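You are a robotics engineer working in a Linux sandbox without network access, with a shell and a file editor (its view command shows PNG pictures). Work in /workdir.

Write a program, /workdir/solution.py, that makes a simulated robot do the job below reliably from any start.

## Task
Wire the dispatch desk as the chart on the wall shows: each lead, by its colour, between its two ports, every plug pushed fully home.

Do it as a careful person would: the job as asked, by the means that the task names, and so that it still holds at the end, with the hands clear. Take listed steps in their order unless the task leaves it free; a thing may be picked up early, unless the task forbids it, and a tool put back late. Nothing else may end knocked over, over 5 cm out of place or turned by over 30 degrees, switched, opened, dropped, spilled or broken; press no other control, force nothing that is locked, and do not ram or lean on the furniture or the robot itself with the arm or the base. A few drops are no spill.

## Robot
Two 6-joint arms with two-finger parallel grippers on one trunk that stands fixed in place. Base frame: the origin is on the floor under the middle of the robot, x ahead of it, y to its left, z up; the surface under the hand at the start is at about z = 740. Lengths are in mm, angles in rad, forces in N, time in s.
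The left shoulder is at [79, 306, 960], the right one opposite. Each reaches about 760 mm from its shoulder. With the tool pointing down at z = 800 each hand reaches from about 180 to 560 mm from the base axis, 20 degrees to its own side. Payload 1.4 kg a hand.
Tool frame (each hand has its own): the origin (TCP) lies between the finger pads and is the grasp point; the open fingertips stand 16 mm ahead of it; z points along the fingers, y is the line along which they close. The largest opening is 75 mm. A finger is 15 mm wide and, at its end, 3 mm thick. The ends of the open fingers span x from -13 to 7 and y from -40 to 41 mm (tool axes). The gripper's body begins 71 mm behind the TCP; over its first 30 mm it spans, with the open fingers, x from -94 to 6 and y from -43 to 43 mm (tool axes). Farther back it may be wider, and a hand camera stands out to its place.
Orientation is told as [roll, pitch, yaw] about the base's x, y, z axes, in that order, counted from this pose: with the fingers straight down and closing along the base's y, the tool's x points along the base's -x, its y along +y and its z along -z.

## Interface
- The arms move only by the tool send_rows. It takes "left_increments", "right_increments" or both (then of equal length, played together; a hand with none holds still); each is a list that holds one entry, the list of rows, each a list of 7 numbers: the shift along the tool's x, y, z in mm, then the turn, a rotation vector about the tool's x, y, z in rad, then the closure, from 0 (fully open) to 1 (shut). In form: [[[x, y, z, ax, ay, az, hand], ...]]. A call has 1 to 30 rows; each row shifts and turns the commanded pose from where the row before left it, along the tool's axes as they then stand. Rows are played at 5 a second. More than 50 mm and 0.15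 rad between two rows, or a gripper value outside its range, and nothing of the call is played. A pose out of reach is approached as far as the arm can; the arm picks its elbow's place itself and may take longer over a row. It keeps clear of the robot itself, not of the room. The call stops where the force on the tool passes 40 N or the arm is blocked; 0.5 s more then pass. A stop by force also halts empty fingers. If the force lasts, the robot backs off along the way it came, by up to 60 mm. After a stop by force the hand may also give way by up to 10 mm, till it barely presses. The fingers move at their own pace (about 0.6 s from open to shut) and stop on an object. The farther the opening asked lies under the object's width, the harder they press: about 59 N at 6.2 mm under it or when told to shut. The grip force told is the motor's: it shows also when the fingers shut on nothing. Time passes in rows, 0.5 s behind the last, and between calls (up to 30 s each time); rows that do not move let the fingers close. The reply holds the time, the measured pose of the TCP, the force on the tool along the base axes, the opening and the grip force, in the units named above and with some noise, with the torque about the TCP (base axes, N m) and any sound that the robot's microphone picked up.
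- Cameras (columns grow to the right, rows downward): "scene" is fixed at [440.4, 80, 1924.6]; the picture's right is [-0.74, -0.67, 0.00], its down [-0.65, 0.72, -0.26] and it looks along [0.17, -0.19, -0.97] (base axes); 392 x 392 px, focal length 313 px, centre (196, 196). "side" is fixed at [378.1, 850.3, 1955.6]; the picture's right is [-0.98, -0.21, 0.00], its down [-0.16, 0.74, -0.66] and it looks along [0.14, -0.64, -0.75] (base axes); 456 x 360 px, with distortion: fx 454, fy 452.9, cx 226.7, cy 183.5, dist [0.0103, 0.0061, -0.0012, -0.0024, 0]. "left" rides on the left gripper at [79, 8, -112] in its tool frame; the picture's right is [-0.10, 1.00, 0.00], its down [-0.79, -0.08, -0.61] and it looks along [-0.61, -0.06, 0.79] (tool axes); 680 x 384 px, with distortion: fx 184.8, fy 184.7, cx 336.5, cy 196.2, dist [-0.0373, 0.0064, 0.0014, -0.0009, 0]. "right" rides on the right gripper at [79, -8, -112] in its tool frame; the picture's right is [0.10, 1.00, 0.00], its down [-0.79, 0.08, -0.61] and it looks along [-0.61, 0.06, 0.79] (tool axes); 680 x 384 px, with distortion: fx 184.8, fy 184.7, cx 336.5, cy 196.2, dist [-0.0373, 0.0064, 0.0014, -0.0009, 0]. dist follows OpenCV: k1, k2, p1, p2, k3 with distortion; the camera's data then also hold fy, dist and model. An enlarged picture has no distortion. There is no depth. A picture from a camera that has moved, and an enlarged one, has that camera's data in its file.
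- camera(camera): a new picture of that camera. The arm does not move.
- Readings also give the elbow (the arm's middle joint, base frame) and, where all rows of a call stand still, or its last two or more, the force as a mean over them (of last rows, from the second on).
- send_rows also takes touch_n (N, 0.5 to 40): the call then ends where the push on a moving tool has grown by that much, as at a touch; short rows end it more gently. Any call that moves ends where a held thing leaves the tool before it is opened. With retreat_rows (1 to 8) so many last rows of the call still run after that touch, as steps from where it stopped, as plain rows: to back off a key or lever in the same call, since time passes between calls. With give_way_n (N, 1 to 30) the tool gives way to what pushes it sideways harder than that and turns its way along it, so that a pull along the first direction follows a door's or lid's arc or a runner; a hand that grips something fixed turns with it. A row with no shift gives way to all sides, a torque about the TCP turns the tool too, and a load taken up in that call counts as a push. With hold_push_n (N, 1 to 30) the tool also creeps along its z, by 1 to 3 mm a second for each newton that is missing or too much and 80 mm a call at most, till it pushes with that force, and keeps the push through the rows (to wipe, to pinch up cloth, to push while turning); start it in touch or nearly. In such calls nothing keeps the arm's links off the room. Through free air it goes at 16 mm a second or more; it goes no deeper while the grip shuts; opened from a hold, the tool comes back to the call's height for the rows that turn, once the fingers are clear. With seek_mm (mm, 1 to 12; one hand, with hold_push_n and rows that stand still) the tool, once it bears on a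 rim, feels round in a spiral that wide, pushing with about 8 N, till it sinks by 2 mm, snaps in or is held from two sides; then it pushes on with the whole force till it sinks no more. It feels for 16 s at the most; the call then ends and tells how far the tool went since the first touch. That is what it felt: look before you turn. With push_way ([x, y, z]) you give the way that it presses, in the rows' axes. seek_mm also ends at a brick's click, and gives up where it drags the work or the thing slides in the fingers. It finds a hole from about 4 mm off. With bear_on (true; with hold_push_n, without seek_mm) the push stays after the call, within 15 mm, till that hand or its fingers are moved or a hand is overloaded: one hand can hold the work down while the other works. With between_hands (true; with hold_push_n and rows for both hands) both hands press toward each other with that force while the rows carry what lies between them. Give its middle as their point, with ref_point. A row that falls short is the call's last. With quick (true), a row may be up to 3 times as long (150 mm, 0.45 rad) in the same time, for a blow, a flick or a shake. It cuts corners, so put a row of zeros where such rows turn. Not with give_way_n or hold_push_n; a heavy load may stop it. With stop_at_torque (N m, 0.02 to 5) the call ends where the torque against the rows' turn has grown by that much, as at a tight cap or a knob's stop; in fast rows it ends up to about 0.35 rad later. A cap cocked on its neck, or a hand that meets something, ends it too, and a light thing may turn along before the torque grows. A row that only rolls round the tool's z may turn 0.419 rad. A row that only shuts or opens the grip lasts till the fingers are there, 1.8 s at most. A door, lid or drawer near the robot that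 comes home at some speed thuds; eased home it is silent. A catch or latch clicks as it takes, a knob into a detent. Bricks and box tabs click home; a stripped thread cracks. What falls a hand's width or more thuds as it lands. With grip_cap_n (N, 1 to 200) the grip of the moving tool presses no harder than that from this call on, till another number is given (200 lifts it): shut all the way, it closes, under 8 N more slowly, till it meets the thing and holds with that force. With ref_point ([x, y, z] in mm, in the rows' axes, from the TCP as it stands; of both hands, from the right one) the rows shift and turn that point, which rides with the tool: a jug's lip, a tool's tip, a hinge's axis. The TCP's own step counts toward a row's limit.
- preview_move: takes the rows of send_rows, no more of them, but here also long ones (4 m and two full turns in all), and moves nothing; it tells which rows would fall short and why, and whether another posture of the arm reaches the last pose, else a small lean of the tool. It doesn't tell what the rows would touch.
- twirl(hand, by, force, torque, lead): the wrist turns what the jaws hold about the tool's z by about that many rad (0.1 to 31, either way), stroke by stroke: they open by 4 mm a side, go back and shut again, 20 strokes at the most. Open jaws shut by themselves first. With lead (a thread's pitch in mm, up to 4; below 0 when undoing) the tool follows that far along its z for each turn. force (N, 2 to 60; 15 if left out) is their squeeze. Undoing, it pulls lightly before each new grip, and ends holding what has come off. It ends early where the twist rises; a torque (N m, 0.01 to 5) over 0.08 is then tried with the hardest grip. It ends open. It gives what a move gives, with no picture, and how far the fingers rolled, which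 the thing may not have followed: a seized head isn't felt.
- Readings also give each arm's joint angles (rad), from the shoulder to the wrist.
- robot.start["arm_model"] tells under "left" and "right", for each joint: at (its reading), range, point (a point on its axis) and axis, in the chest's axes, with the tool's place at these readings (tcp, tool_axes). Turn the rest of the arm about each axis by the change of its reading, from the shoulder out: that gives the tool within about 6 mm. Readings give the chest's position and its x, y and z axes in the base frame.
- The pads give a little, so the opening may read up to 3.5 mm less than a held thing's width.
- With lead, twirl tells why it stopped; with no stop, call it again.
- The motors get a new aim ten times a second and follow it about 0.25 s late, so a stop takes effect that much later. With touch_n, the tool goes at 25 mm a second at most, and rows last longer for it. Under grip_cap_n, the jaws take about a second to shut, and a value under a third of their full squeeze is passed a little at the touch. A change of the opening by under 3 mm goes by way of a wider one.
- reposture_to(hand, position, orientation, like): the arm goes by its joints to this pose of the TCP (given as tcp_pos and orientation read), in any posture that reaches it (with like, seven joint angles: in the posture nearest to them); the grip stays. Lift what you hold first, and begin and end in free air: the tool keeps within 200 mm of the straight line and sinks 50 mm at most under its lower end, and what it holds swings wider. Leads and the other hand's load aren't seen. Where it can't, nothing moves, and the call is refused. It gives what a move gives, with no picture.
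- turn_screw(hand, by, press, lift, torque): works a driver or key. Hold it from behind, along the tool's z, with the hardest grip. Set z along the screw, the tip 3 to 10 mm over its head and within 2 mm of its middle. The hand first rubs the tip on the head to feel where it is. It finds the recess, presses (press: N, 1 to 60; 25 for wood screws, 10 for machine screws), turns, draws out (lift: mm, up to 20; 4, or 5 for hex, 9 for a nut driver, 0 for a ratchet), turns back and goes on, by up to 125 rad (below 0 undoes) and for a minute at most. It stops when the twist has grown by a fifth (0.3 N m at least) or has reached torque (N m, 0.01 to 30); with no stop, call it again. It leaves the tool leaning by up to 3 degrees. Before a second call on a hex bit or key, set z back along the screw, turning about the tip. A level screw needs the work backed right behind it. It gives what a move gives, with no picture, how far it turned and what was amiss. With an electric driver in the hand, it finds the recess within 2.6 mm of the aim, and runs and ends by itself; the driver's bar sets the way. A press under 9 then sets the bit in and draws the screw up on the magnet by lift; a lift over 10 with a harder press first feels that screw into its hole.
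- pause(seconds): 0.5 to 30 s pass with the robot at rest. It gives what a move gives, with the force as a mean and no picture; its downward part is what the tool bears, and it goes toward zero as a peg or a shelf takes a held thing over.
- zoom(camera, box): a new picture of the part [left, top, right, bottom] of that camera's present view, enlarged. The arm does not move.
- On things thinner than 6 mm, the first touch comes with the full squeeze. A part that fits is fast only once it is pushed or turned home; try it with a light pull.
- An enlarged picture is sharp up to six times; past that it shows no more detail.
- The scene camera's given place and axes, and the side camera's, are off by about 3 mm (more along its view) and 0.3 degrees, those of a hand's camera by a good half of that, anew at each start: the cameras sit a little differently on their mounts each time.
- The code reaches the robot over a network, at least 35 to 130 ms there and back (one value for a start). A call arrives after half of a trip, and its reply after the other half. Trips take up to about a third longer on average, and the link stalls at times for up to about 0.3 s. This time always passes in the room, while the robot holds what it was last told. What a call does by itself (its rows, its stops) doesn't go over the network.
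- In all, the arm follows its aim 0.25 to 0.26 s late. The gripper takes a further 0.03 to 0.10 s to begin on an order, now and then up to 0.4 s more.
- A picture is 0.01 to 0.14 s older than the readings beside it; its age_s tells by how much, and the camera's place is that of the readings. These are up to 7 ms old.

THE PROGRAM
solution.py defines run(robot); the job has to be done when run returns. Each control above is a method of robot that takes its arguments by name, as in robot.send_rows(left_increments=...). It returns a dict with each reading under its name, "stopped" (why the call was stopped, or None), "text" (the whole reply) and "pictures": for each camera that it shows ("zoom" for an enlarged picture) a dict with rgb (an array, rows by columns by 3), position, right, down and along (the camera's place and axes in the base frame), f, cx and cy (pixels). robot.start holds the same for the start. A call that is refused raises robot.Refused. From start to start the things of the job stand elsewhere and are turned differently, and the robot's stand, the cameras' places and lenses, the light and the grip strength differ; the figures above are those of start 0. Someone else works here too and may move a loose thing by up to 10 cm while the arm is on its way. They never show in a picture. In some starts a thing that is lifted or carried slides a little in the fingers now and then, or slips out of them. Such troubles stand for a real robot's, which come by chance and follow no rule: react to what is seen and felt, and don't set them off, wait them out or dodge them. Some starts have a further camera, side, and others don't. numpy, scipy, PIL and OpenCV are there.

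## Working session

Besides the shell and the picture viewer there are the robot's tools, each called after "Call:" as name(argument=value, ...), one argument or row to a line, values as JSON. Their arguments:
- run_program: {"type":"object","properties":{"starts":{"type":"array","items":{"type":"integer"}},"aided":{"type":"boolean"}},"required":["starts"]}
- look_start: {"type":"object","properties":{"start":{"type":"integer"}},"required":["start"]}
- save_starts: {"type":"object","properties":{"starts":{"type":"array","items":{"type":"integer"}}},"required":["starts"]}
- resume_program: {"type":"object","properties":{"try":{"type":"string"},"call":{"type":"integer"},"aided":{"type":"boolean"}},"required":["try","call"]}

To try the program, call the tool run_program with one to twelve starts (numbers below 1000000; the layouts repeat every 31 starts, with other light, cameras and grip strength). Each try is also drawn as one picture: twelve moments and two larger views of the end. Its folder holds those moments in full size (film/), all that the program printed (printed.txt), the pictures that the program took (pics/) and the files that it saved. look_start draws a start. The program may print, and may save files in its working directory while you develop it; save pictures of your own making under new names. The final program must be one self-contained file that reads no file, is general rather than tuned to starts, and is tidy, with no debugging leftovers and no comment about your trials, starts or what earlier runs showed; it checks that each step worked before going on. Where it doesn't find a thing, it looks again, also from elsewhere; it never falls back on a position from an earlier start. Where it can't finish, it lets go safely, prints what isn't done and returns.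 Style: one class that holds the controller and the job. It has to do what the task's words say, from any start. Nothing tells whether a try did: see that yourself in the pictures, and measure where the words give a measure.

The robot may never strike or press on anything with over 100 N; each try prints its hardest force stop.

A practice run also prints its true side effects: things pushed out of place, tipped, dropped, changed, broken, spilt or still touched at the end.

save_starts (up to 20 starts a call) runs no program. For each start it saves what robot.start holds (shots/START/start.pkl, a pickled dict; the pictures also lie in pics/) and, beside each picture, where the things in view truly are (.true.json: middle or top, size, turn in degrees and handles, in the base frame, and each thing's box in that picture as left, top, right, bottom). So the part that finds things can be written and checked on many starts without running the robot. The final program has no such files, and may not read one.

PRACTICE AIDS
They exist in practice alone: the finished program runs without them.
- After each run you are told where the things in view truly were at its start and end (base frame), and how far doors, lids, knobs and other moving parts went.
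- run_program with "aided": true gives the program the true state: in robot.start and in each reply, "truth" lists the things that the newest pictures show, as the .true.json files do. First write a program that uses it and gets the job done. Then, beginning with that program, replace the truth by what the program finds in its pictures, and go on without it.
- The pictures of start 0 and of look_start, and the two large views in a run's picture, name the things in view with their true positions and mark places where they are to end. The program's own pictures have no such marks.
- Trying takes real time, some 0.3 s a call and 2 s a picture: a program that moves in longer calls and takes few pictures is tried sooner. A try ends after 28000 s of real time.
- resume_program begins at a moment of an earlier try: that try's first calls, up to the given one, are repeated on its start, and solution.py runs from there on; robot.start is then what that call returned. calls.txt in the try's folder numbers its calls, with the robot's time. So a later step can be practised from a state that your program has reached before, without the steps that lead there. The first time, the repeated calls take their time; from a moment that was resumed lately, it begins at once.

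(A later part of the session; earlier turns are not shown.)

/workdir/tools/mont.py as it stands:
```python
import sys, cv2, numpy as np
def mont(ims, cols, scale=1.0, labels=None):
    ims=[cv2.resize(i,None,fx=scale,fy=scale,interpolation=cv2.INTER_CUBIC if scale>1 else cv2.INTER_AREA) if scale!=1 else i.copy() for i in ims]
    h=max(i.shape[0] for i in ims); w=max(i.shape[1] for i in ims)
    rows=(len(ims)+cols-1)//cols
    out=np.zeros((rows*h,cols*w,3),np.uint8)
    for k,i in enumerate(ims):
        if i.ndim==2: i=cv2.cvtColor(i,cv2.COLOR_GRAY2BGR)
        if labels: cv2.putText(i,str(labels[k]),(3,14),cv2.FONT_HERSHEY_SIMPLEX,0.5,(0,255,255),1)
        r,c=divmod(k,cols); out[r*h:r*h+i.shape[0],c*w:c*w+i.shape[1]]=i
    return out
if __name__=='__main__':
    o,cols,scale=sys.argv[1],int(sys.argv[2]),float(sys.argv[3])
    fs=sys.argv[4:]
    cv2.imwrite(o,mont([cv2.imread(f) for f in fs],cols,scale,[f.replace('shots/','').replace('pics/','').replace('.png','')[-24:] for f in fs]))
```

View /workdir/view/a.png

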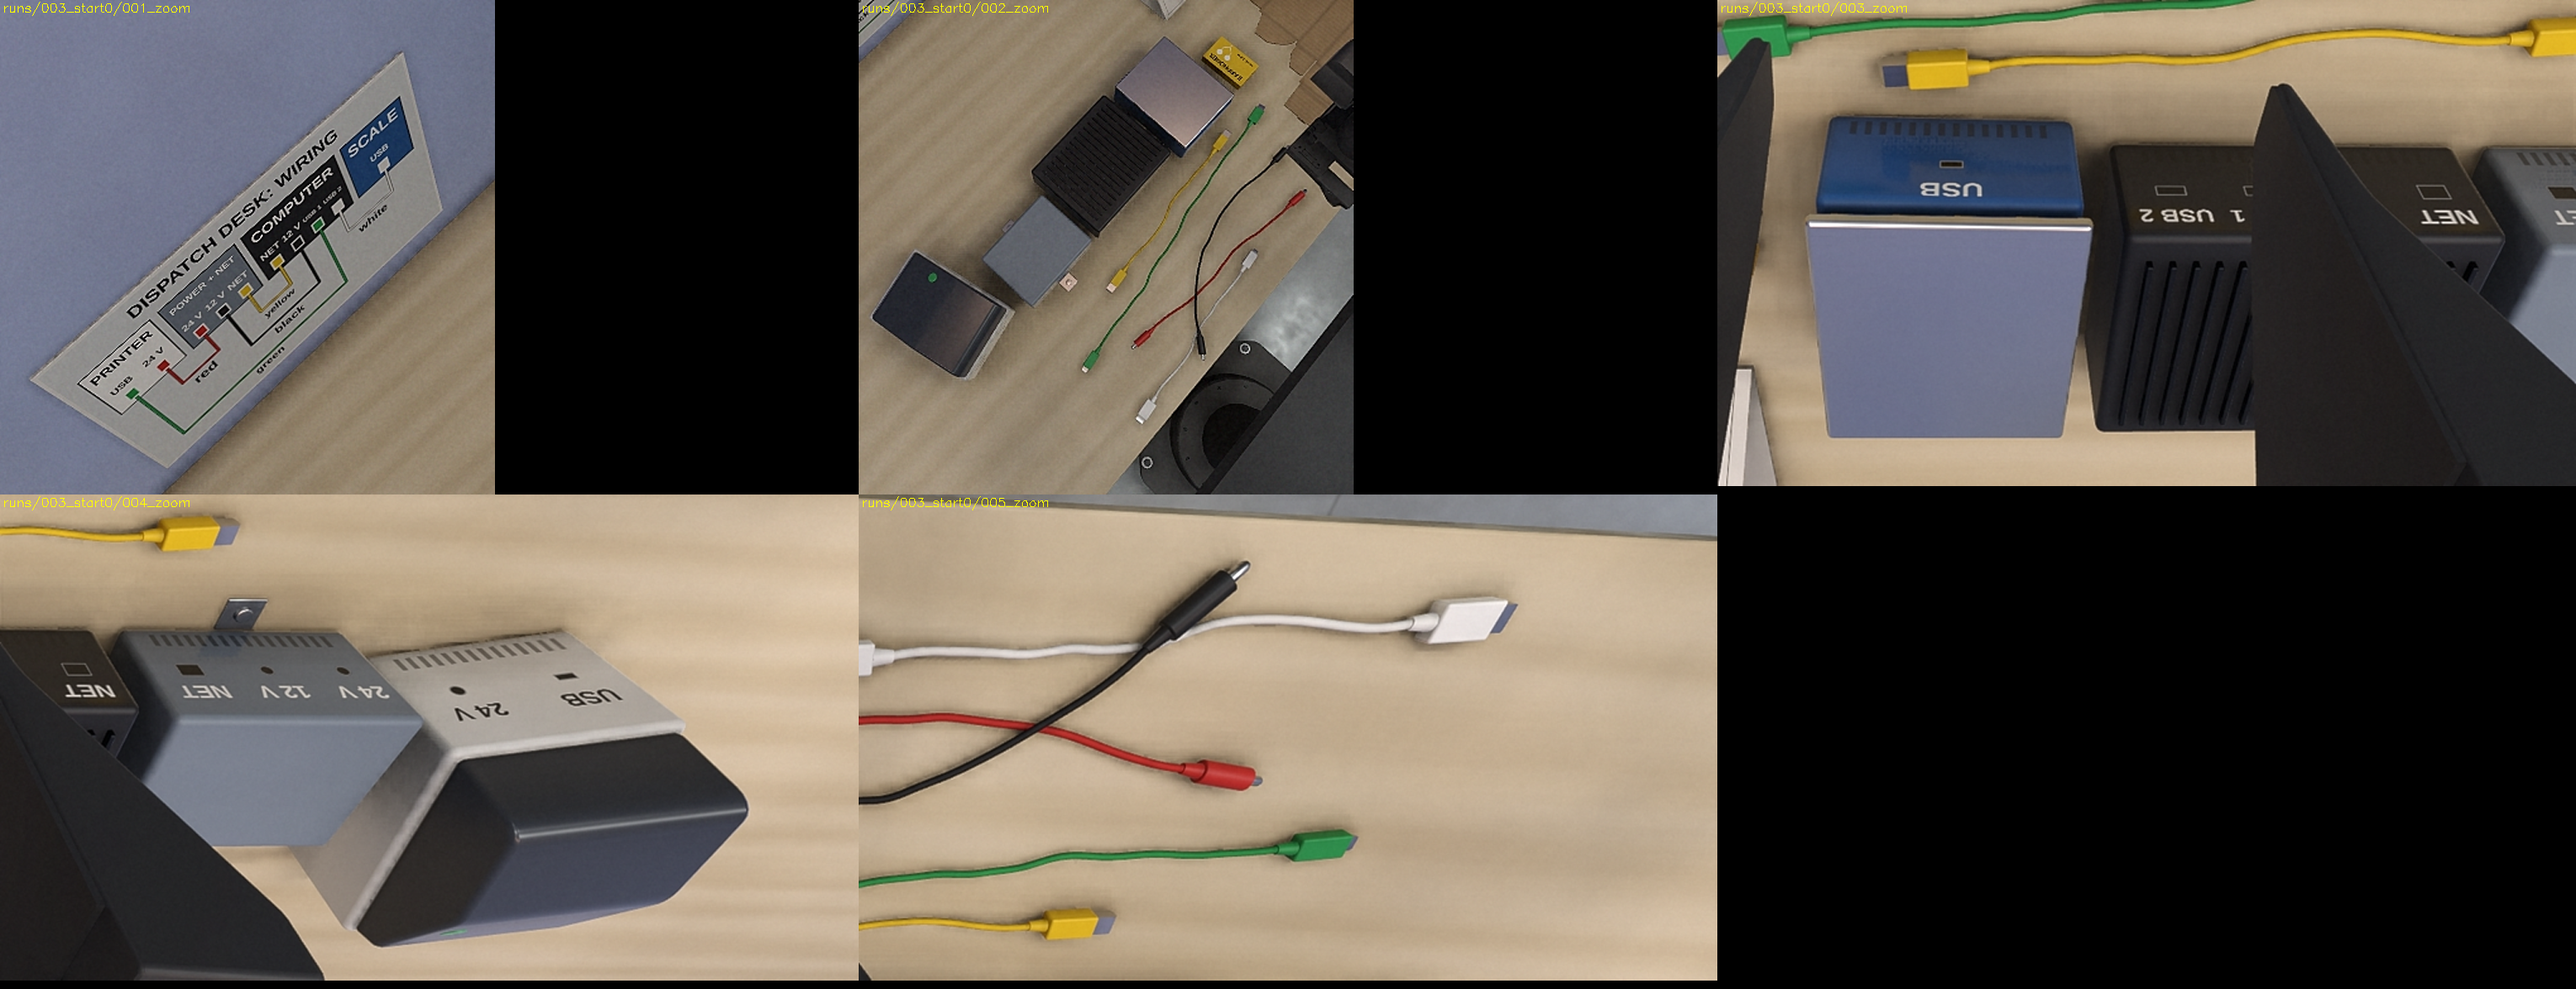

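```bash
cd /workdir; cat > tools/common.py <<'E'
import json,glob,pickle,numpy as np,cv2,sys
sys.path.insert(0,'/workdir/tools'); sys.path.insert(0,'/workdir')
from mont import mont
np.set_printoptions(precision=3,suppress=True,linewidth=170)
def loadpic(f):
    f=f.replace('.png','').replace('.json','')
    p=json.load(open(f+'.json'))
    for k in ('position','right','down','along'): p[k]=np.array(p[k])
    p['rgb']=cv2.imread(f+'.png')[:,:,::-1].copy()
    return p
def proj(p,X):
    d=np.asarray(X,float)-p['position']
    z=d@p['along']; x=d@p['right']/z; y=d@p['down']/z
    if 'dist' in p:
        k1,k2,p1,p2,k3=p['dist']; r2=x*x+y*y
        g=1+k1*r2+k2*r2*r2+k3*r2**3
        x,y=x*g+2*p1*x*y+p2*(r2+2*x*x), y*g+p1*(r2+2*y*y)+2*p2*x*y
    return np.stack([p['cx']+p['f']*x,p['cy']+p.get('fy',p['f'])*y],-1)
def rect(p,O,U,V,w,h):
    i,j=np.meshgrid(np.arange(w),np.arange(h))
    X=np.array(O)+i[...,None]*np.array(U)+j[...,None]*np.array(V)
    uv=(proj(p,X)-0.5).astype(np.float32)
    return cv2.remap(p['rgb'],uv[...,0],uv[...,1],cv2.INTER_CUBIC)
def truth(s):
    T={}
    for f in glob.glob(f'/workdir/shots/{s}/pics/*.true.json'):
        for t in json.load(open(f))['things']:
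            T[(t['name'],tuple(t['centre']))]=t
    return list(T.values())
def start(s): return pickle.load(open(f'/workdir/shots/{s}/start.pkl','rb'))
E
cat > tools/t1.py <<'E'
from common import *
ims=[];tops=[]
for s in range(31):
    st=start(s); p=st['pictures']['scene']
    ims.append(rect(p,[1000,600,1400],[0,-3,0],[0,0,-3],440,200)[:,:,::-1])
    tops.append(rect(p,[800,450,740],[0,-3,0],[-3,0,0],350,220)[:,:,::-1])
    for t in truth(s):
        if 'plug' not in t['name'] and 'lead' not in t['name'] and 'brown' not in t['name']: print(s,{k:v for k,v in t.items() if k!='box'})
    print(s,p['f'],p['rgb'].shape,[ (c,st['pictures'][c]['f'],st['pictures'][c]['cx'],st['pictures'][c]['rgb'].shape) for c in ('left','right')]) if s<14 else 0
cv2.imwrite('view/a.png',mont(ims,4,1,list(range(31))))
cv2.imwrite('view/b.png',mont(tops,5,1,list(range(31))))
E
python3 tools/t1.py
```

```text
0 313.4 (392, 392, 3) [('left', 184.8, 336.5, (384, 680, 3)), ('right', 184.8, 336.5, (384, 680, 3))]
1 303.7 (392, 392, 3) [('left', 184.8, 336.5, (384, 680, 3)), ('right', 184.8, 336.5, (384, 680, 3))]
2 {'name': 'postal scale', 'centre': [537.0, -269.0, 780.0], 'size': [126.0, 160.0, 79.0], 'yaw': -89.0, 'tilt': 0, 'foot_top_z': [740.0, 819.0]}
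2 275.9 (392, 392, 3) [('left', 184.8, 336.5, (384, 680, 3)), ('right', 184.8, 336.5, (384, 680, 3))]
3 {'name': 'thermal printer', 'centre': [605.0, 136.0, 808.0], 'size': [125.0, 180.0, 136.0], 'yaw': -83.0, 'tilt': 0, 'foot_top_z': [740.0, 876.0]}
3 347.3 (392, 392, 3) [('left', 184.8, 336.5, (384, 680, 3)), ('right', 184.8, 336.5, (384, 680, 3))]
4 285.6 (392, 392, 3) [('left', 184.8, 336.5, (384, 680, 3)), ('right', 184.8, 336.5, (384, 680, 3))]
5 {'name': 'small computer', 'centre': [545.0, -100.0, 776.0], 'size': [180.0, 150.0, 72.0], 'yaw': -90.0, 'tilt': 0, 'foot_top_z': [740.0, 812.0]}
5 289.6 (392, 392, 3) [('left', 184.8, 336.5, (384, 680, 3)), ('right', 184.8, 336.5, (384, 680, 3))]
6 309.1 (392, 392, 3) [('left', 184.8, 336.5, (384, 680, 3)), ('right', 184.8, 336.5, (384, 680, 3))]
7 {'name': 'postal scale', 'centre': [550.0, -215.0, 780.0], 'size': [126.0, 160.0, 79.0], 'yaw': -90.0, 'tilt': 0, 'foot_top_z': [740.0, 819.0]}
7 277.1 (392, 392, 3) [('left', 184.8, 336.5, (384, 680, 3)), ('right', 184.8, 336.5, (384, 680, 3))]
8 289.3 (392, 392, 3) [('left', 184.8, 336.5, (384, 680, 3)), ('right', 184.8, 336.5, (384, 680, 3))]
9 280.2 (392, 392, 3) [('left', 184.8, 336.5, (384, 680, 3)), ('right', 184.8, 336.5, (384, 680, 3))]
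10 285.4 (392, 392, 3) [('left', 184.8, 336.5, (384, 680, 3)), ('right', 184.8, 336.5, (384, 680, 3))]
11 {'name': 'small computer', 'centre': [545.0, -50.0, 776.0], 'size': [180.0, 150.0, 72.0], 'yaw': -90.0, 'tilt': 0, 'foot_top_z': [740.0, 812.0]}
11 279.3 (392, 392, 3) [('left', 184.8, 336.5, (384, 680, 3)), ('right', 184.8, 336.5, (384, 680, 3))]
12 442.9 (392, 392, 3) [('left', 184.8, 336.5, (384, 680, 3)), ('right', 184.8, 336.5, (384, 680, 3))]
13 286.0 (392, 392, 3) [('left', 184.8, 336.5, (384, 680, 3)), ('right', 184.8, 336.5, (384, 680, 3))]
14 {'name': 'postal scale', 'centre': [513.0, -327.0, 780.0], 'size': [126.0, 160.0, 79.0], 'yaw': -97.0, 'tilt': 0, 'foot_top_z': [740.0, 819.0]}
16 {'name': 'postal scale', 'centre': [594.0, -322.0, 780.0], 'size': [126.0, 160.0, 79.0], 'yaw': -90.0, 'tilt': 0, 'foot_top_z': [740.0, 819.0]}
17 {'name': 'postal scale', 'centre': [565.0, -169.0, 780.0], 'size': [126.0, 160.0, 79.0], 'yaw': -92.0, 'tilt': 0, 'foot_top_z': [740.0, 819.0]}
18 {'name': 'postal scale', 'centre': [517.0, -170.0, 780.0], 'size': [126.0, 160.0, 79.0], 'yaw': -92.0, 'tilt': 0, 'foot_top_z': [740.0, 819.0]}
20 {'name': 'postal scale', 'centre': [578.0, -278.0, 780.0], 'size': [126.0, 160.0, 79.0], 'yaw': -100.0, 'tilt': 0, 'foot_top_z': [740.0, 819.0]}
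22 {'name': 'small computer', 'centre': [595.0, -100.0, 776.0], 'size': [180.0, 150.0, 72.0], 'yaw': -90.0, 'tilt': 0, 'foot_top_z': [740.0, 812.0]}
```

View /workdir/view/a.png

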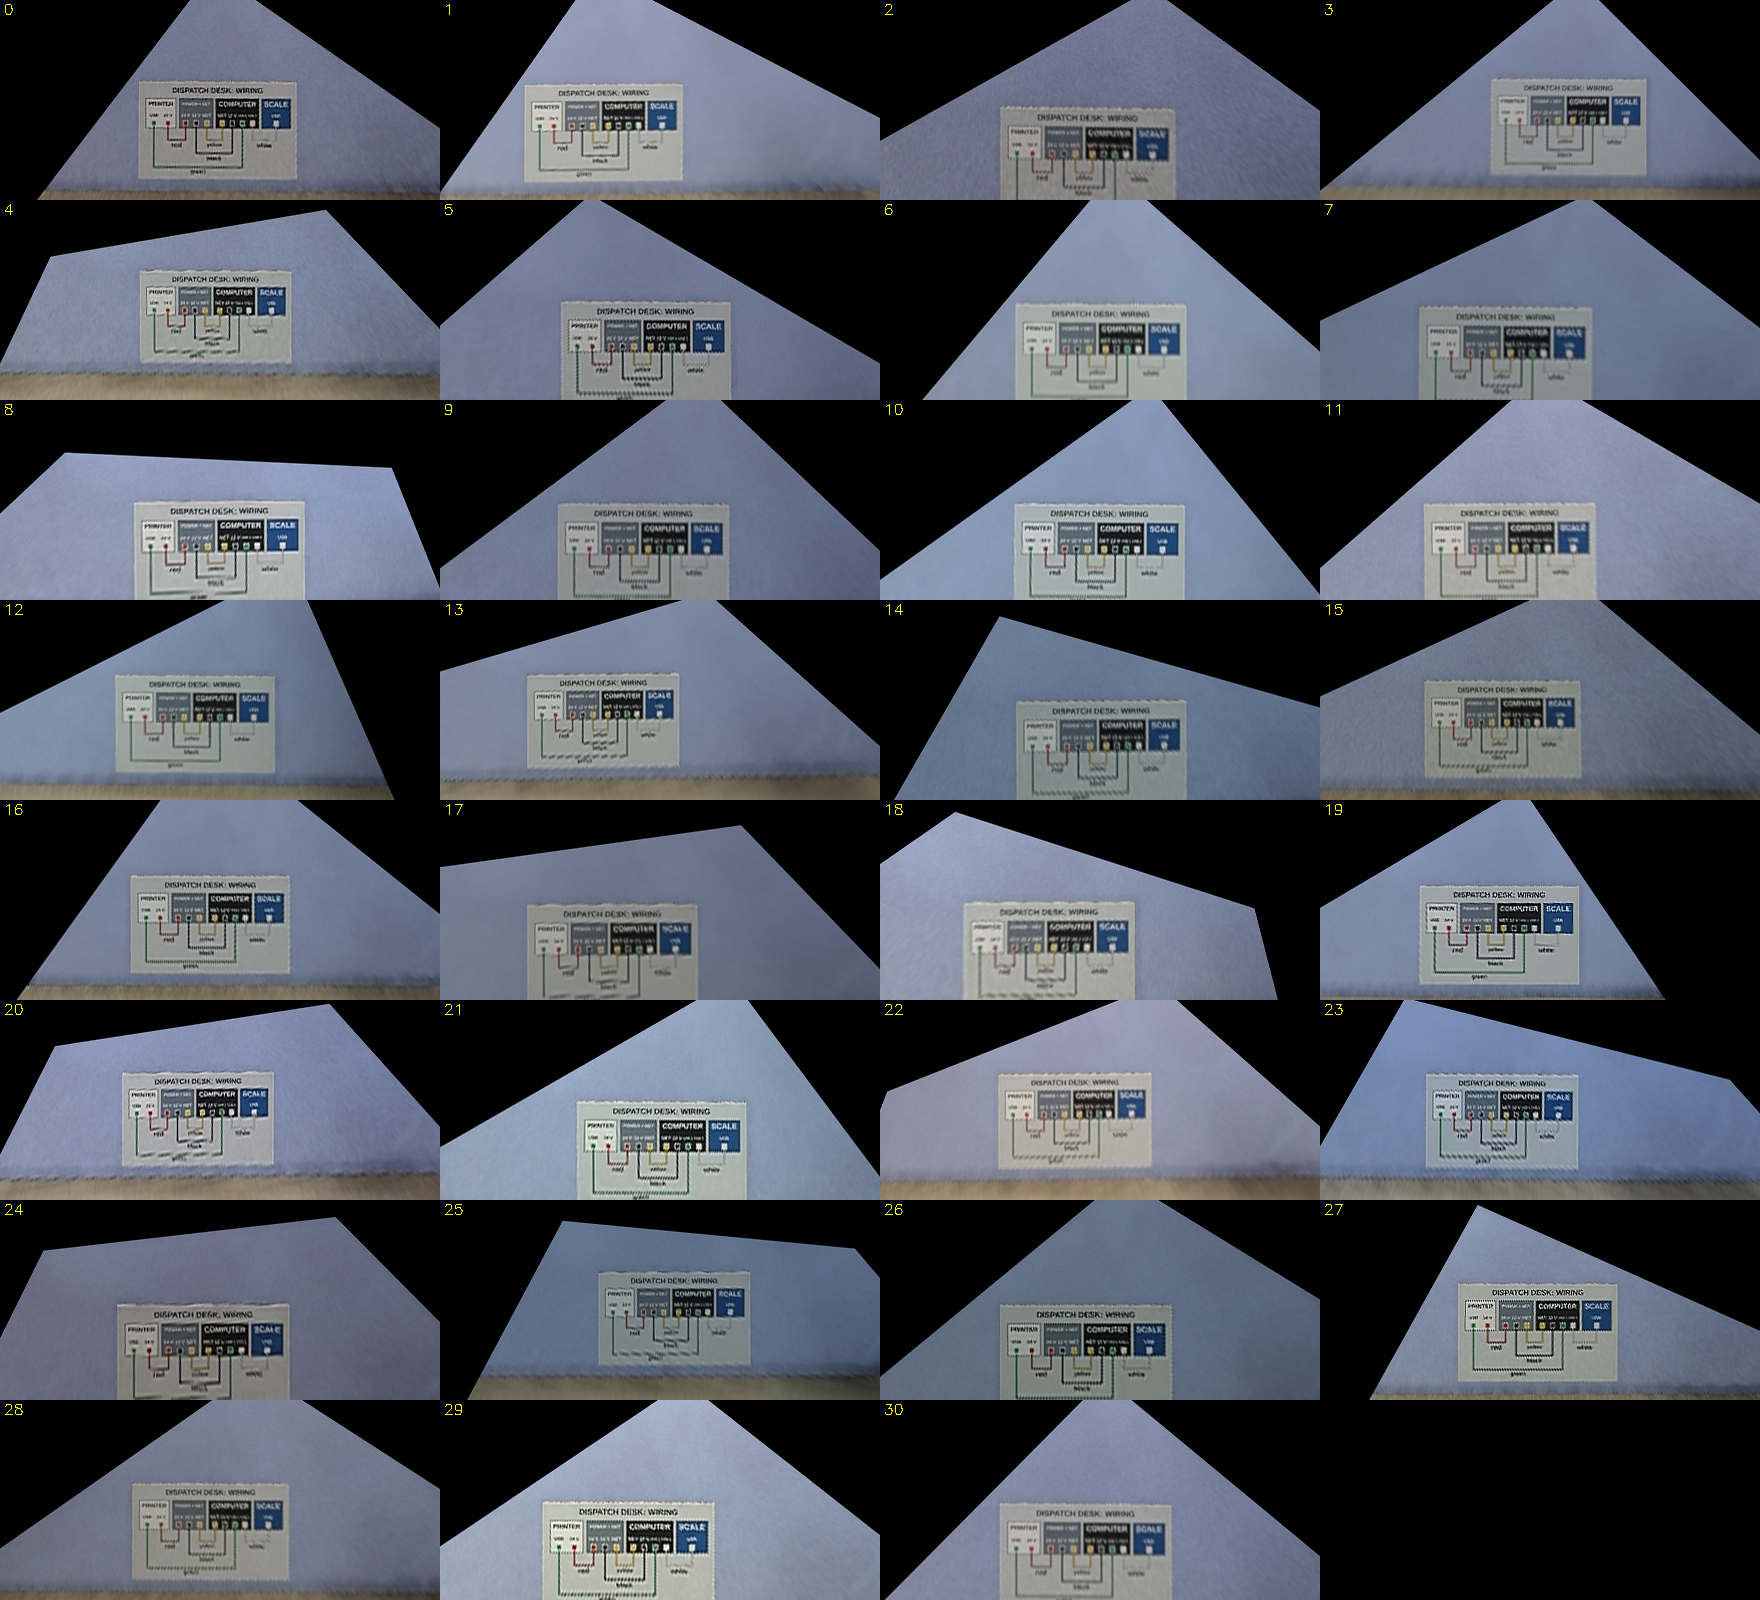

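View /workdir/view/b.png

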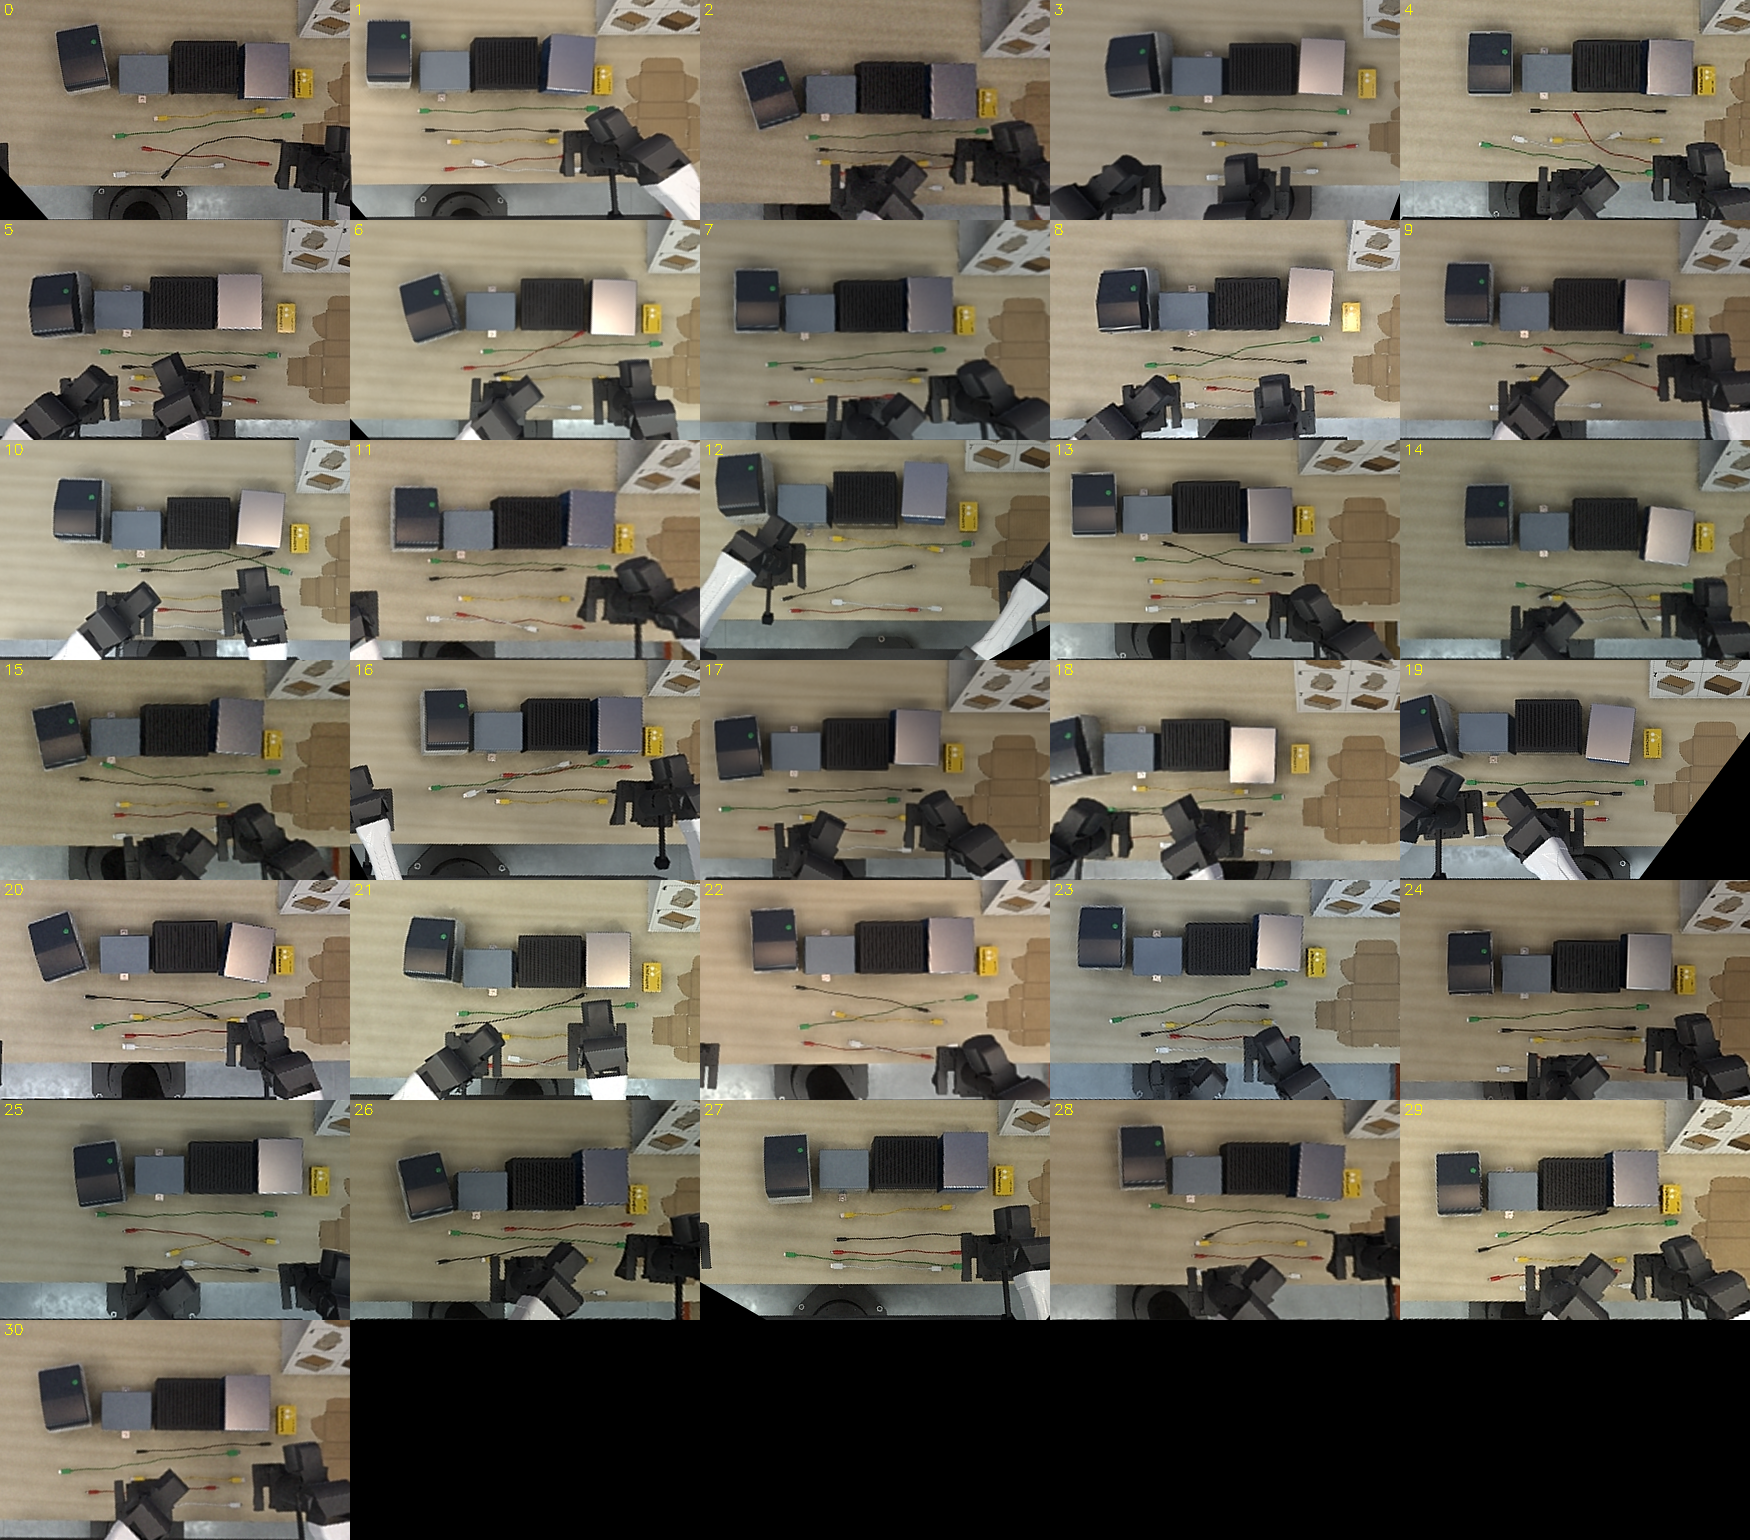

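```bash
cd /workdir; mkdir -p dev; cat > dev/lib0.py <<'E'
import numpy as np, cv2, json, os, time
from scipy.spatial.transform import Rotation as Rot
np.set_printoptions(precision=2,suppress=True,linewidth=170)
R0=np.diag([-1.,1,-1])
def ori(yaw=0,lean=0,roll=0):
    return Rot.from_euler('z',yaw,degrees=True).as_matrix()@Rot.from_euler('x',roll,degrees=True).as_matrix()@Rot.from_euler('y',-lean,degrees=True).as_matrix()@R0
class Dev:
    def __init__(s,robot):
        s.r=robot; s.st=robot.start; s.g={'left':0.,'right':0.}
    def pose(s,h):
        return np.array(s.st[h+'_tcp_pos']), Rot.from_euler('xyz',s.st[h+'_orientation']).as_matrix()@R0
    def show(s,h,tag=''):
        st=s.st
        ex=[l for l in st['text'].split('\n') if not l.startswith(('left_','right_','t:','chest','left joints','right joints'))]
        print(tag,h[0],st['t'],st[h+'_tcp_pos'],st[h+'_orientation'],'F',st[h+'_wrist_force'],'op',st[h+'_opening'],st[h+'_grip_force'],'q',st[h+'_joint angles'],st['stopped'] or '',ex or '')
    def rows(s,h,rows,tag='',**k):
        s.st=s.r.send_rows(**{h+'_increments':[[[float(v) for v in r] for r in rows]]},**k); s.show(h,tag); return s.st
    def goto(s,h,P,R,step=40,tag='goto',**k):
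        p,r=s.pose(h); P=np.array(P,float)
        w=Rot.from_matrix(r.T@R).as_rotvec()
        n=int(max(1,np.ceil(np.linalg.norm(P-p)/step),np.ceil(np.linalg.norm(w)/0.14)))
        rows=[]
        for i in range(n):
            ri=r@Rot.from_rotvec(w*i/n).as_matrix()
            rows.append([*(ri.T@(P-p)/n),*(w/n),s.g[h]])
        for i in range(0,n,30): s.rows(h,rows[i:i+30],tag+str(P),**k)
    def rel(s,h,d,n=1,tag='rel',**k):
        p,r=s.pose(h)
        return s.rows(h,[[*(r.T@np.array(d,float)/n),0,0,0,s.g[h]]]*n,tag+str(d),**k)
    def grip(s,h,op,**k):
        s.g[h]=1-op/75
        return s.rows(h,[[0,0,0,0,0,0,s.g[h]]]*2,'grip',**k)
    def cam(s,c): 
        s.last=s.r.camera(camera=c); return s.last['pictures'][c]
    def zoom(s,c,box):
        s.last=s.r.zoom(camera=c,box=[float(b) for b in box]); return s.last['pictures']['zoom']
E
cat dev/lib0.py > solution.py; cat >> solution.py <<'E'
def run(robot):
    d=Dev(robot); h='right'
    d.goto(h,[430,-150,800],ori(0,30))
    d.cam(h); d.zoom(h,[220,120,460,255]); print([t for t in d.last['truth'] if 'plug' not in t['name'] and 'lead' not in t['name']])
    for i in range(3): d.rel(h,[0,0,0])
    for ax in (2,1,0):
        for sg,n in ((1,6),(-1,10),(1,4)):
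            for i in range(n):
                v=[0,0,0]; v[ax]=sg*1.0; d.rel(h,v)
    d.goto(h,[430,-320,800],ori(0,30))
    d.cam(h); d.zoom(h,[220,120,460,255]); print([t for t in d.last['truth'] if 'plug' not in t['name'] and 'lead' not in t['name']])
    h='left'
    d.goto(h,[430,200,800],ori(0,30))
    d.cam(h); d.zoom(h,[220,120,460,255]); print([t for t in d.last['truth'] if 'plug' not in t['name'] and 'lead' not in t['name']])
    d.goto(h,[430,20,800],ori(0,30))
    d.cam(h); d.zoom(h,[220,120,460,255]); print([t for t in d.last['truth'] if 'plug' not in t['name'] and 'lead' not in t['name']])
    d.goto(h,[330,20,880],ori(-90,50))
    d.goto('right',[330,-150,850],ori(0,0))
    d.cam(h); d.zoom(h,[160,100,520,300])
    d.grip('right',0)
    d.zoom(h,[260,140,420,230])
    d.cam('right')
    d.goto('right',[330,-150,850],ori(90,0))
    d.grip('right',14)
    d.zoom(h,[260,140,420,230])
    d.zoom('right',[260,130,420,220])
    d.zoom('side',[200,100,400,260])
E
```

```text
(no output)
```

Call:
run_program(
  starts=[0],
  aided=true,
)

```text
start 0: the program ran to its end; ended at 71 s after 87 calls; force stops 0; side effects: none; picture: runs/004_start0/film.png
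truly, at the start (base frame, mm): white lead middle [298.0, -57.0, 743.0]; white plug middle [285.0, 87.0, 745.0], turned 5.0 degrees; white plug middle [311.0, -201.0, 745.0], turned -175.0 degrees; red lead middle [338.0, -163.0, 743.0]; red plug middle [360.0, 12.0, 746.0], turned -7.0 degrees; red plug middle [317.0, -337.0, 746.0], turned 173.0 degrees; yellow lead middle [463.0, -180.0, 743.0]; yellow plug middle [452.0, -33.0, 746.0], turned 4.0 degrees; yellow plug middle [475.0, -327.0, 746.0], turned -176.0 degrees; black lead middle [371.0, -199.0, 744.0]; black plug middle [284.0, -44.0, 746.0], turned 50.0 degrees; black plug middle [385.0, -379.0, 746.0], turned 177.0 degrees; green lead middle [430.0, -157.0, 742.0]; green plug middle [399.0, 90.0, 745.0], turned 7.0 degrees; green plug middle [460.0, -406.0, 745.0], turned -173.0 degrees; brown order box left inner wall middle [395.0, -480.0, 741.0], turned to -0.0 degrees (shut 90.0, open 0.0)
truly, at the end (base frame, mm): white lead middle [298.0, -57.0, 743.0]; white plug middle [285.0, 87.0, 745.0], turned 5.0 degrees; white plug middle [311.0, -201.0, 745.0], turned -175.0 degrees; red lead middle [338.0, -163.0, 743.0]; red plug middle [360.0, 12.0, 746.0], turned -7.0 degrees; red plug middle [317.0, -337.0, 746.0], turned 173.0 degrees; yellow lead middle [463.0, -180.0, 743.0]; yellow plug middle [452.0, -33.0, 746.0], turned 4.0 degrees; yellow plug middle [475.0, -327.0, 746.0], turned -176.0 degrees; black lead middle [371.0, -199.0, 744.0]; black plug middle [284.0, -44.0, 746.0], turned 50.0 degrees; black plug middle [385.0, -379.0, 746.0], turned 177.0 degrees; green lead middle [430.0, -157.0, 742.0]; green plug middle [399.0, 90.0, 745.0], turned 7.0 degrees; green plug middle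 [460.0, -406.0, 745.0], turned -173.0 degrees; small computer middle [595.0, -150.0, 776.0], turned -90.0 degrees
truly, parts that move: brown order box left inner wall turns from 90 (shut) to 0 (open) degrees: -0 at the start, -0 to -0 on the way, -0 at the end
0.1, -0.4] op 75.1 0.0 q [0.435, 0.449, 0.0, 2.093, 0.127, 1.784, 0.379]  
rel[-1.0, 0, 0] r 50.0 [425.7, -151.2, 797.5] [-0.007, -0.515, 0.007] F [1.2, 0.4, -0.5] op 75.1 0.1 q [0.435, 0.445, 0.0, 2.098, 0.126, 1.784, 0.379]  
rel[1.0, 0, 0] r 50.8 [425.8, -151.3, 797.4] [-0.007, -0.515, 0.007] F [-0.2, 0.0, -1.0] op 75.1 0.1 q [0.435, 0.445, 0.0, 2.098, 0.126, 1.784, 0.379]  
rel[1.0, 0, 0] r 51.6 [426.6, -151.6, 797.8] [-0.007, -0.517, 0.006] F [0.2, 0.5, -0.2] op 75.1 0.1 q [0.435, 0.445, 0.0, 2.096, 0.126, 1.784, 0.379]  
rel[1.0, 0, 0] r 52.4 [427.7, -151.1, 798.8] [-0.005, -0.52, 0.004] F [-0.6, 0.1, -0.2] op 75.1 0.0 q [0.433, 0.445, 0.0, 2.093, 0.126, 1.784, 0.379]  
rel[1.0, 0, 0] r 53.2 [429.7, -150.4, 800.3] [-0.004, -0.523, 0.002] F [-0.9, 0.1, 0.4] op 75.1 0.1 q [0.433, 0.445, 0.0, 2.086, 0.127, 1.784, 0.379]  
goto[ 430. -320.  800.] r 54.8 [430.1, -320.0, 797.4] [0.0, -0.52, -0.005] F [-1.2, 0.1, -0.9] op 75.1 0.0 q [-0.059, 0.358, 0.0, 2.246, 0.017, 1.545, -0.047]  
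[{'name': 'postal scale', 'centre': [585.0, -320.0, 780.0], 'size': [126.0, 160.0, 79.0], 'yaw': -91.0, 'tilt': 0, 'foot_top_z': [740.0, 819.0]}]
goto[430. 200. 800.] l 57.2 [428.8, 200.0, 801.9] [0.0, -0.518, 0.0] F [-0.9, 0.0, 3.0] op 75.1 0.0 q [0.298, 0.386, 0.0, 2.173, 0.084, 1.717, 0.26]  
[{'name': 'postal scale', 'centre': [585.0, -320.0, 780.0], 'size': [126.0, 160.0, 79.0], 'yaw': -91.0, 'tilt': 0, 'foot_top_z': [740.0, 819.0]}]
goto[430.  20. 800.] l 59.1 [431.4, 20.6, 800.4] [-0.007, -0.525, 0.0] F [-2.1, 2.6, 0.2] op 75.1 0.3 q [0.705, 0.67, 0.0, 1.695, 0.356, 1.895, 0.634]  
[{'name': 'postal scale', 'centre': [585.0, -320.0, 780.0], 'size': [126.0, 160.0, 79.0], 'yaw': -91.0, 'tilt': 0, 'foot_top_z': [740.0, 819.0]}]
goto[330.  20. 880.] l 62.3 [328.3, 19.1, 873.1] [-0.013, -0.864, -1.555] F [-0.8, -0.2, -1.4] op 75.1 0.1 q [0.599, 0.211, 0.0, 2.196, 0.15, 0.892, -0.75]  
goto[ 330. -150.  850.] r 64.1 [328.8, -151.1, 852.3] [0.007, -0.005, 0.014] F [-2.1, -1.9, -0.7] op 75.1 0.0 q [0.443, 0.382, 0.0, 1.888, 0.862, 1.566, 0.429]  
grip r 65.9 [329.5, -150.7, 852.9] [0.005, -0.003, 0.007] F [-0.3, 0.8, 1.2] op 0.0 44.2 q [0.443, 0.386, 0.0, 1.881, 0.867, 1.567, 0.436]  
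goto[ 330. -150.  850.] r 69.2 [329.8, -150.1, 848.9] [0.002, 0.005, 1.567] F [0.4, -0.4, -0.6] op 0.0 44.4 q [0.623, 0.353, 0.0, 1.95, 0.845, 1.574, -0.944]  
grip r 70.4 [329.3, -150.6, 849.0] [0.0, 0.002, 1.567] F [0.1, 1.0, -0.4] op 14.0 0.1 q [0.623, 0.347, 0.0, 1.955, 0.841, 1.573, -0.944]
```

```bash
cd /workdir; sed -n 1,48p runs/004_start0/printed.txt | sed -e 's/ op .*//' | cut -c1-120; ls runs/004_start0/pics | grep png | tr '\n' ' '; cat > tools/show.py <<'E'
from common import *
o,cols,scale=sys.argv[1],int(sys.argv[2]),float(sys.argv[3])
fs=sys.argv[4:]
ims=[cv2.imread(f) for f in fs]
ims=[i[::-1,::-1].copy() if i.shape[1]==680 else i for i in ims]
cv2.imwrite(o,mont(ims,cols,scale,[f.split('/')[-1][:-4] for f in fs]))
E
python3 tools/show.py view/a.png 2 1.3 $(ls runs/004_start0/pics/*.png | grep -v 000_ | head -8);  python3 tools/show.py view/b.png 2 1.3 $(ls runs/004_start0/pics/*.png | grep -v 000_ | tail -7|head -6)
```

```text
goto[ 430. -150.  800.] r 2.2 [430.0, -149.1, 802.7] [0.0, -0.525, 0.003] F [-2.4, -1.8, 1.3]
[{'name': 'small computer', 'centre': [595.0, -150.0, 776.0], 'size': [180.0, 150.0, 72.0], 'yaw': -90.0, 'tilt': 0, 'fo
rel[0, 0, 0] r 3.2 [429.9, -149.2, 802.7] [0.0, -0.523, 0.004] F [0.1, -0.1, 1.5]
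rel[0, 0, 0] r 4.0 [429.9, -149.2, 802.7] [0.0, -0.523, 0.004] F [-1.2, -0.6, 1.1]
rel[0, 0, 0] r 4.8 [429.9, -149.2, 802.7] [0.0, -0.523, 0.004] F [-1.1, 0.2, 0.6]
rel[0, 0, 1.0] r 5.6 [430.2, -149.7, 802.8] [0.0, -0.523, 0.004] F [-1.6, -0.9, 1.0]
rel[0, 0, 1.0] r 6.5 [430.0, -149.3, 802.9] [0.0, -0.523, 0.004] F [-1.0, 0.3, 0.1]
rel[0, 0, 1.0] r 7.2 [430.0, -149.4, 802.7] [0.0, -0.523, 0.004] F [-0.3, -0.2, -1.1]
rel[0, 0, 1.0] r 8.1 [429.7, -149.9, 802.6] [-0.002, -0.522, 0.004] F [-0.4, -0.1, -1.1]
rel[0, 0, 1.0] r 8.8 [429.5, -149.9, 803.0] [-0.002, -0.52, 0.004] F [0.4, -0.2, -1.5]
rel[0, 0, 1.0] r 9.7 [429.0, -150.2, 802.8] [-0.003, -0.516, 0.005] F [-0.3, -0.5, -1.2]
rel[0, 0, -1.0] r 10.5 [429.1, -151.4, 802.3] [-0.003, -0.516, 0.004] F [0.6, 1.0, 0.8]
rel[0, 0, -1.0] r 11.3 [428.5, -149.8, 802.8] [-0.003, -0.516, 0.005] F [-0.4, -0.3, 1.0]
rel[0, 0, -1.0] r 12.1 [428.8, -150.1, 802.9] [-0.003, -0.518, 0.005] F [-0.7, -0.1, -0.4]
rel[0, 0, -1.0] r 12.9 [429.4, -150.0, 803.0] [-0.003, -0.518, 0.004] F [0.3, -1.1, 0.6]
rel[0, 0, -1.0] r 13.7 [430.9, -150.1, 802.9] [0.0, -0.523, 0.002] F [2.7, 1.7, 0.1]
rel[0, 0, -1.0] r 14.5 [431.3, -150.2, 801.9] [0.0, -0.523, 0.002] F [0.5, 1.0, -1.1]
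rel[0, 0, -1.0] r 15.3 [430.9, -149.0, 801.2] [0.0, -0.525, 0.003] F [-1.9, -0.6, 0.0]
rel[0, 0, -1.0] r 16.1 [431.1, -149.2, 800.6] [0.0, -0.525, 0.001] F [0.0, -0.4, 0.9]
rel[0, 0, -1.0] r 16.9 [431.4, -149.2, 799.8] [0.0, -0.525, 0.001] F [-0.6, 0.6, 1.0]
rel[0, 0, -1.0] r 17.7 [431.6, -149.0, 798.2] [0.0, -0.525, 0.001] F [0.7, -0.3, 0.4]
rel[0, 0, 1.0] r 18.5 [430.7, -149.3, 797.8] [0.0, -0.523, 0.003] F [0.2, -0.4, -0.1]
rel[0, 0, 1.0] r 19.3 [430.6, -149.4, 797.7] [0.0, -0.523, 0.003] F [0.4, 0.1, -1.3]
rel[0, 0, 1.0] r 20.1 [430.6, -149.7, 797.8] [0.0, -0.523, 0.003] F [0.2, 0.5, -1.3]
rel[0, 0, 1.0] r 20.9 [430.2, -149.7, 797.8] [-0.002, -0.522, 0.004] F [0.1, 0.7, -0.8]
rel[0, 1.0, 0] r 21.7 [430.1, -149.7, 797.6] [-0.002, -0.52, 0.004] F [-0.1, -0.4, -0.1]
rel[0, 1.0, 0] r 22.5 [429.4, -149.0, 797.8] [-0.002, -0.52, 0.004] F [-0.4, -0.4, -0.3]
rel[0, 1.0, 0] r 23.3 [429.6, -147.8, 798.0] [-0.002, -0.52, 0.005] F [0.8, 0.8, -0.2]
rel[0, 1.0, 0] r 24.1 [429.7, -147.8, 798.0] [-0.002, -0.52, 0.005] F [-0.6, -0.8, -0.4]
rel[0, 1.0, 0] r 25.0 [429.7, -146.6, 798.9] [-0.002, -0.522, 0.005] F [-0.1, -0.5, -0.4]
rel[0, 1.0, 0] r 25.8 [430.2, -145.1, 799.6] [0.0, -0.523, 0.003] F [-0.4, -0.5, 0.5]
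rel[0, -1.0, 0] r 26.6 [430.3, -145.1, 799.6] [0.0, -0.523, 0.003] F [-0.8, -0.9, -0.6]
rel[0, -1.0, 0] r 27.4 [430.3, -146.2, 799.3] [0.0, -0.522, 0.002] F [-0.3, 0.4, 0.7]
rel[0, -1.0, 0] r 28.2 [430.3, -146.3, 799.4] [0.0, -0.522, 0.002] F [0.4, -0.5, 0.1]
rel[0, -1.0, 0] r 29.0 [430.3, -146.8, 799.3] [0.0, -0.522, 0.002] F [0.1, 0.2, 0.9]
rel[0, -1.0, 0] r 29.8 [429.4, -148.3, 798.3] [-0.004, -0.518, 0.002] F [0.2, 0.9, -0.4]
rel[0, -1.0, 0] r 30.6 [429.8, -149.8, 798.3] [-0.004, -0.52, 0.0] F [3.0, 1.4, -0.6]
rel[0, -1.0, 0] r 31.4 [429.7, -149.8, 798.2] [-0.003, -0.518, 0.0] F [1.5, -0.4, -0.1]
rel[0, -1.0, 0] r 32.2 [429.9, -151.6, 798.2] [-0.005, -0.518, 0.0] F [0.9, 1.0, -0.8]
rel[0, -1.0, 0] r 33.0 [430.2, -152.3, 798.3] [-0.007, -0.518, 0.002] F [0.9, 1.4, -0.6]
rel[0, -1.0, 0] r 33.9 [429.4, -153.3, 798.2] [-0.007, -0.518, 0.002] F [0.4, 1.6, 0.2]
rel[0, 1.0, 0] r 34.7 [429.2, -153.0, 798.1] [-0.007, -0.518, 0.002] F [-0.4, 0.6, -0.6]
rel[0, 1.0, 0] r 35.5 [429.3, -152.7, 798.1] [-0.007, -0.518, 0.003] F [-0.3, 0.5, 0.6]
rel[0, 1.0, 0] r 36.3 [428.7, -151.6, 798.3] [-0.007, -0.518, 0.005] F [-2.3, -2.3, -0.3]
rel[0, 1.0, 0] r 37.1 [428.7, -151.5, 798.5] [-0.007, -0.518, 0.005] F [0.9, 0.0, -0.4]
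rel[1.0, 0, 0] r 37.9 [430.0, -151.0, 799.1] [-0.005, -0.52, 0.005] F [-1.5, -0.7, 0.1]
rel[1.0, 0, 0] r 38.7 [431.0, -152.1, 799.4] [-0.005, -0.522, 0.001] F [-3.5, -1.8, 0.3]
rel[1.0, 0, 0] r 39.5 [433.4, -150.2, 800.3] [-0.003, -0.527, 0.002] F [-1.1, -0.5, 0.6]
000_left.png 000_right.png 000_scene.png 000_side.png 002_right.png 003_zoom.png 077_right.png 078_zoom.png 081_left.png 082_zoom.png 084_left.png 085_zoom.png 089_left.png 090_zoom.png 092_zoom.png 093_right.png 097_zoom.png 098_zoom.png 099_zoom.png 
```

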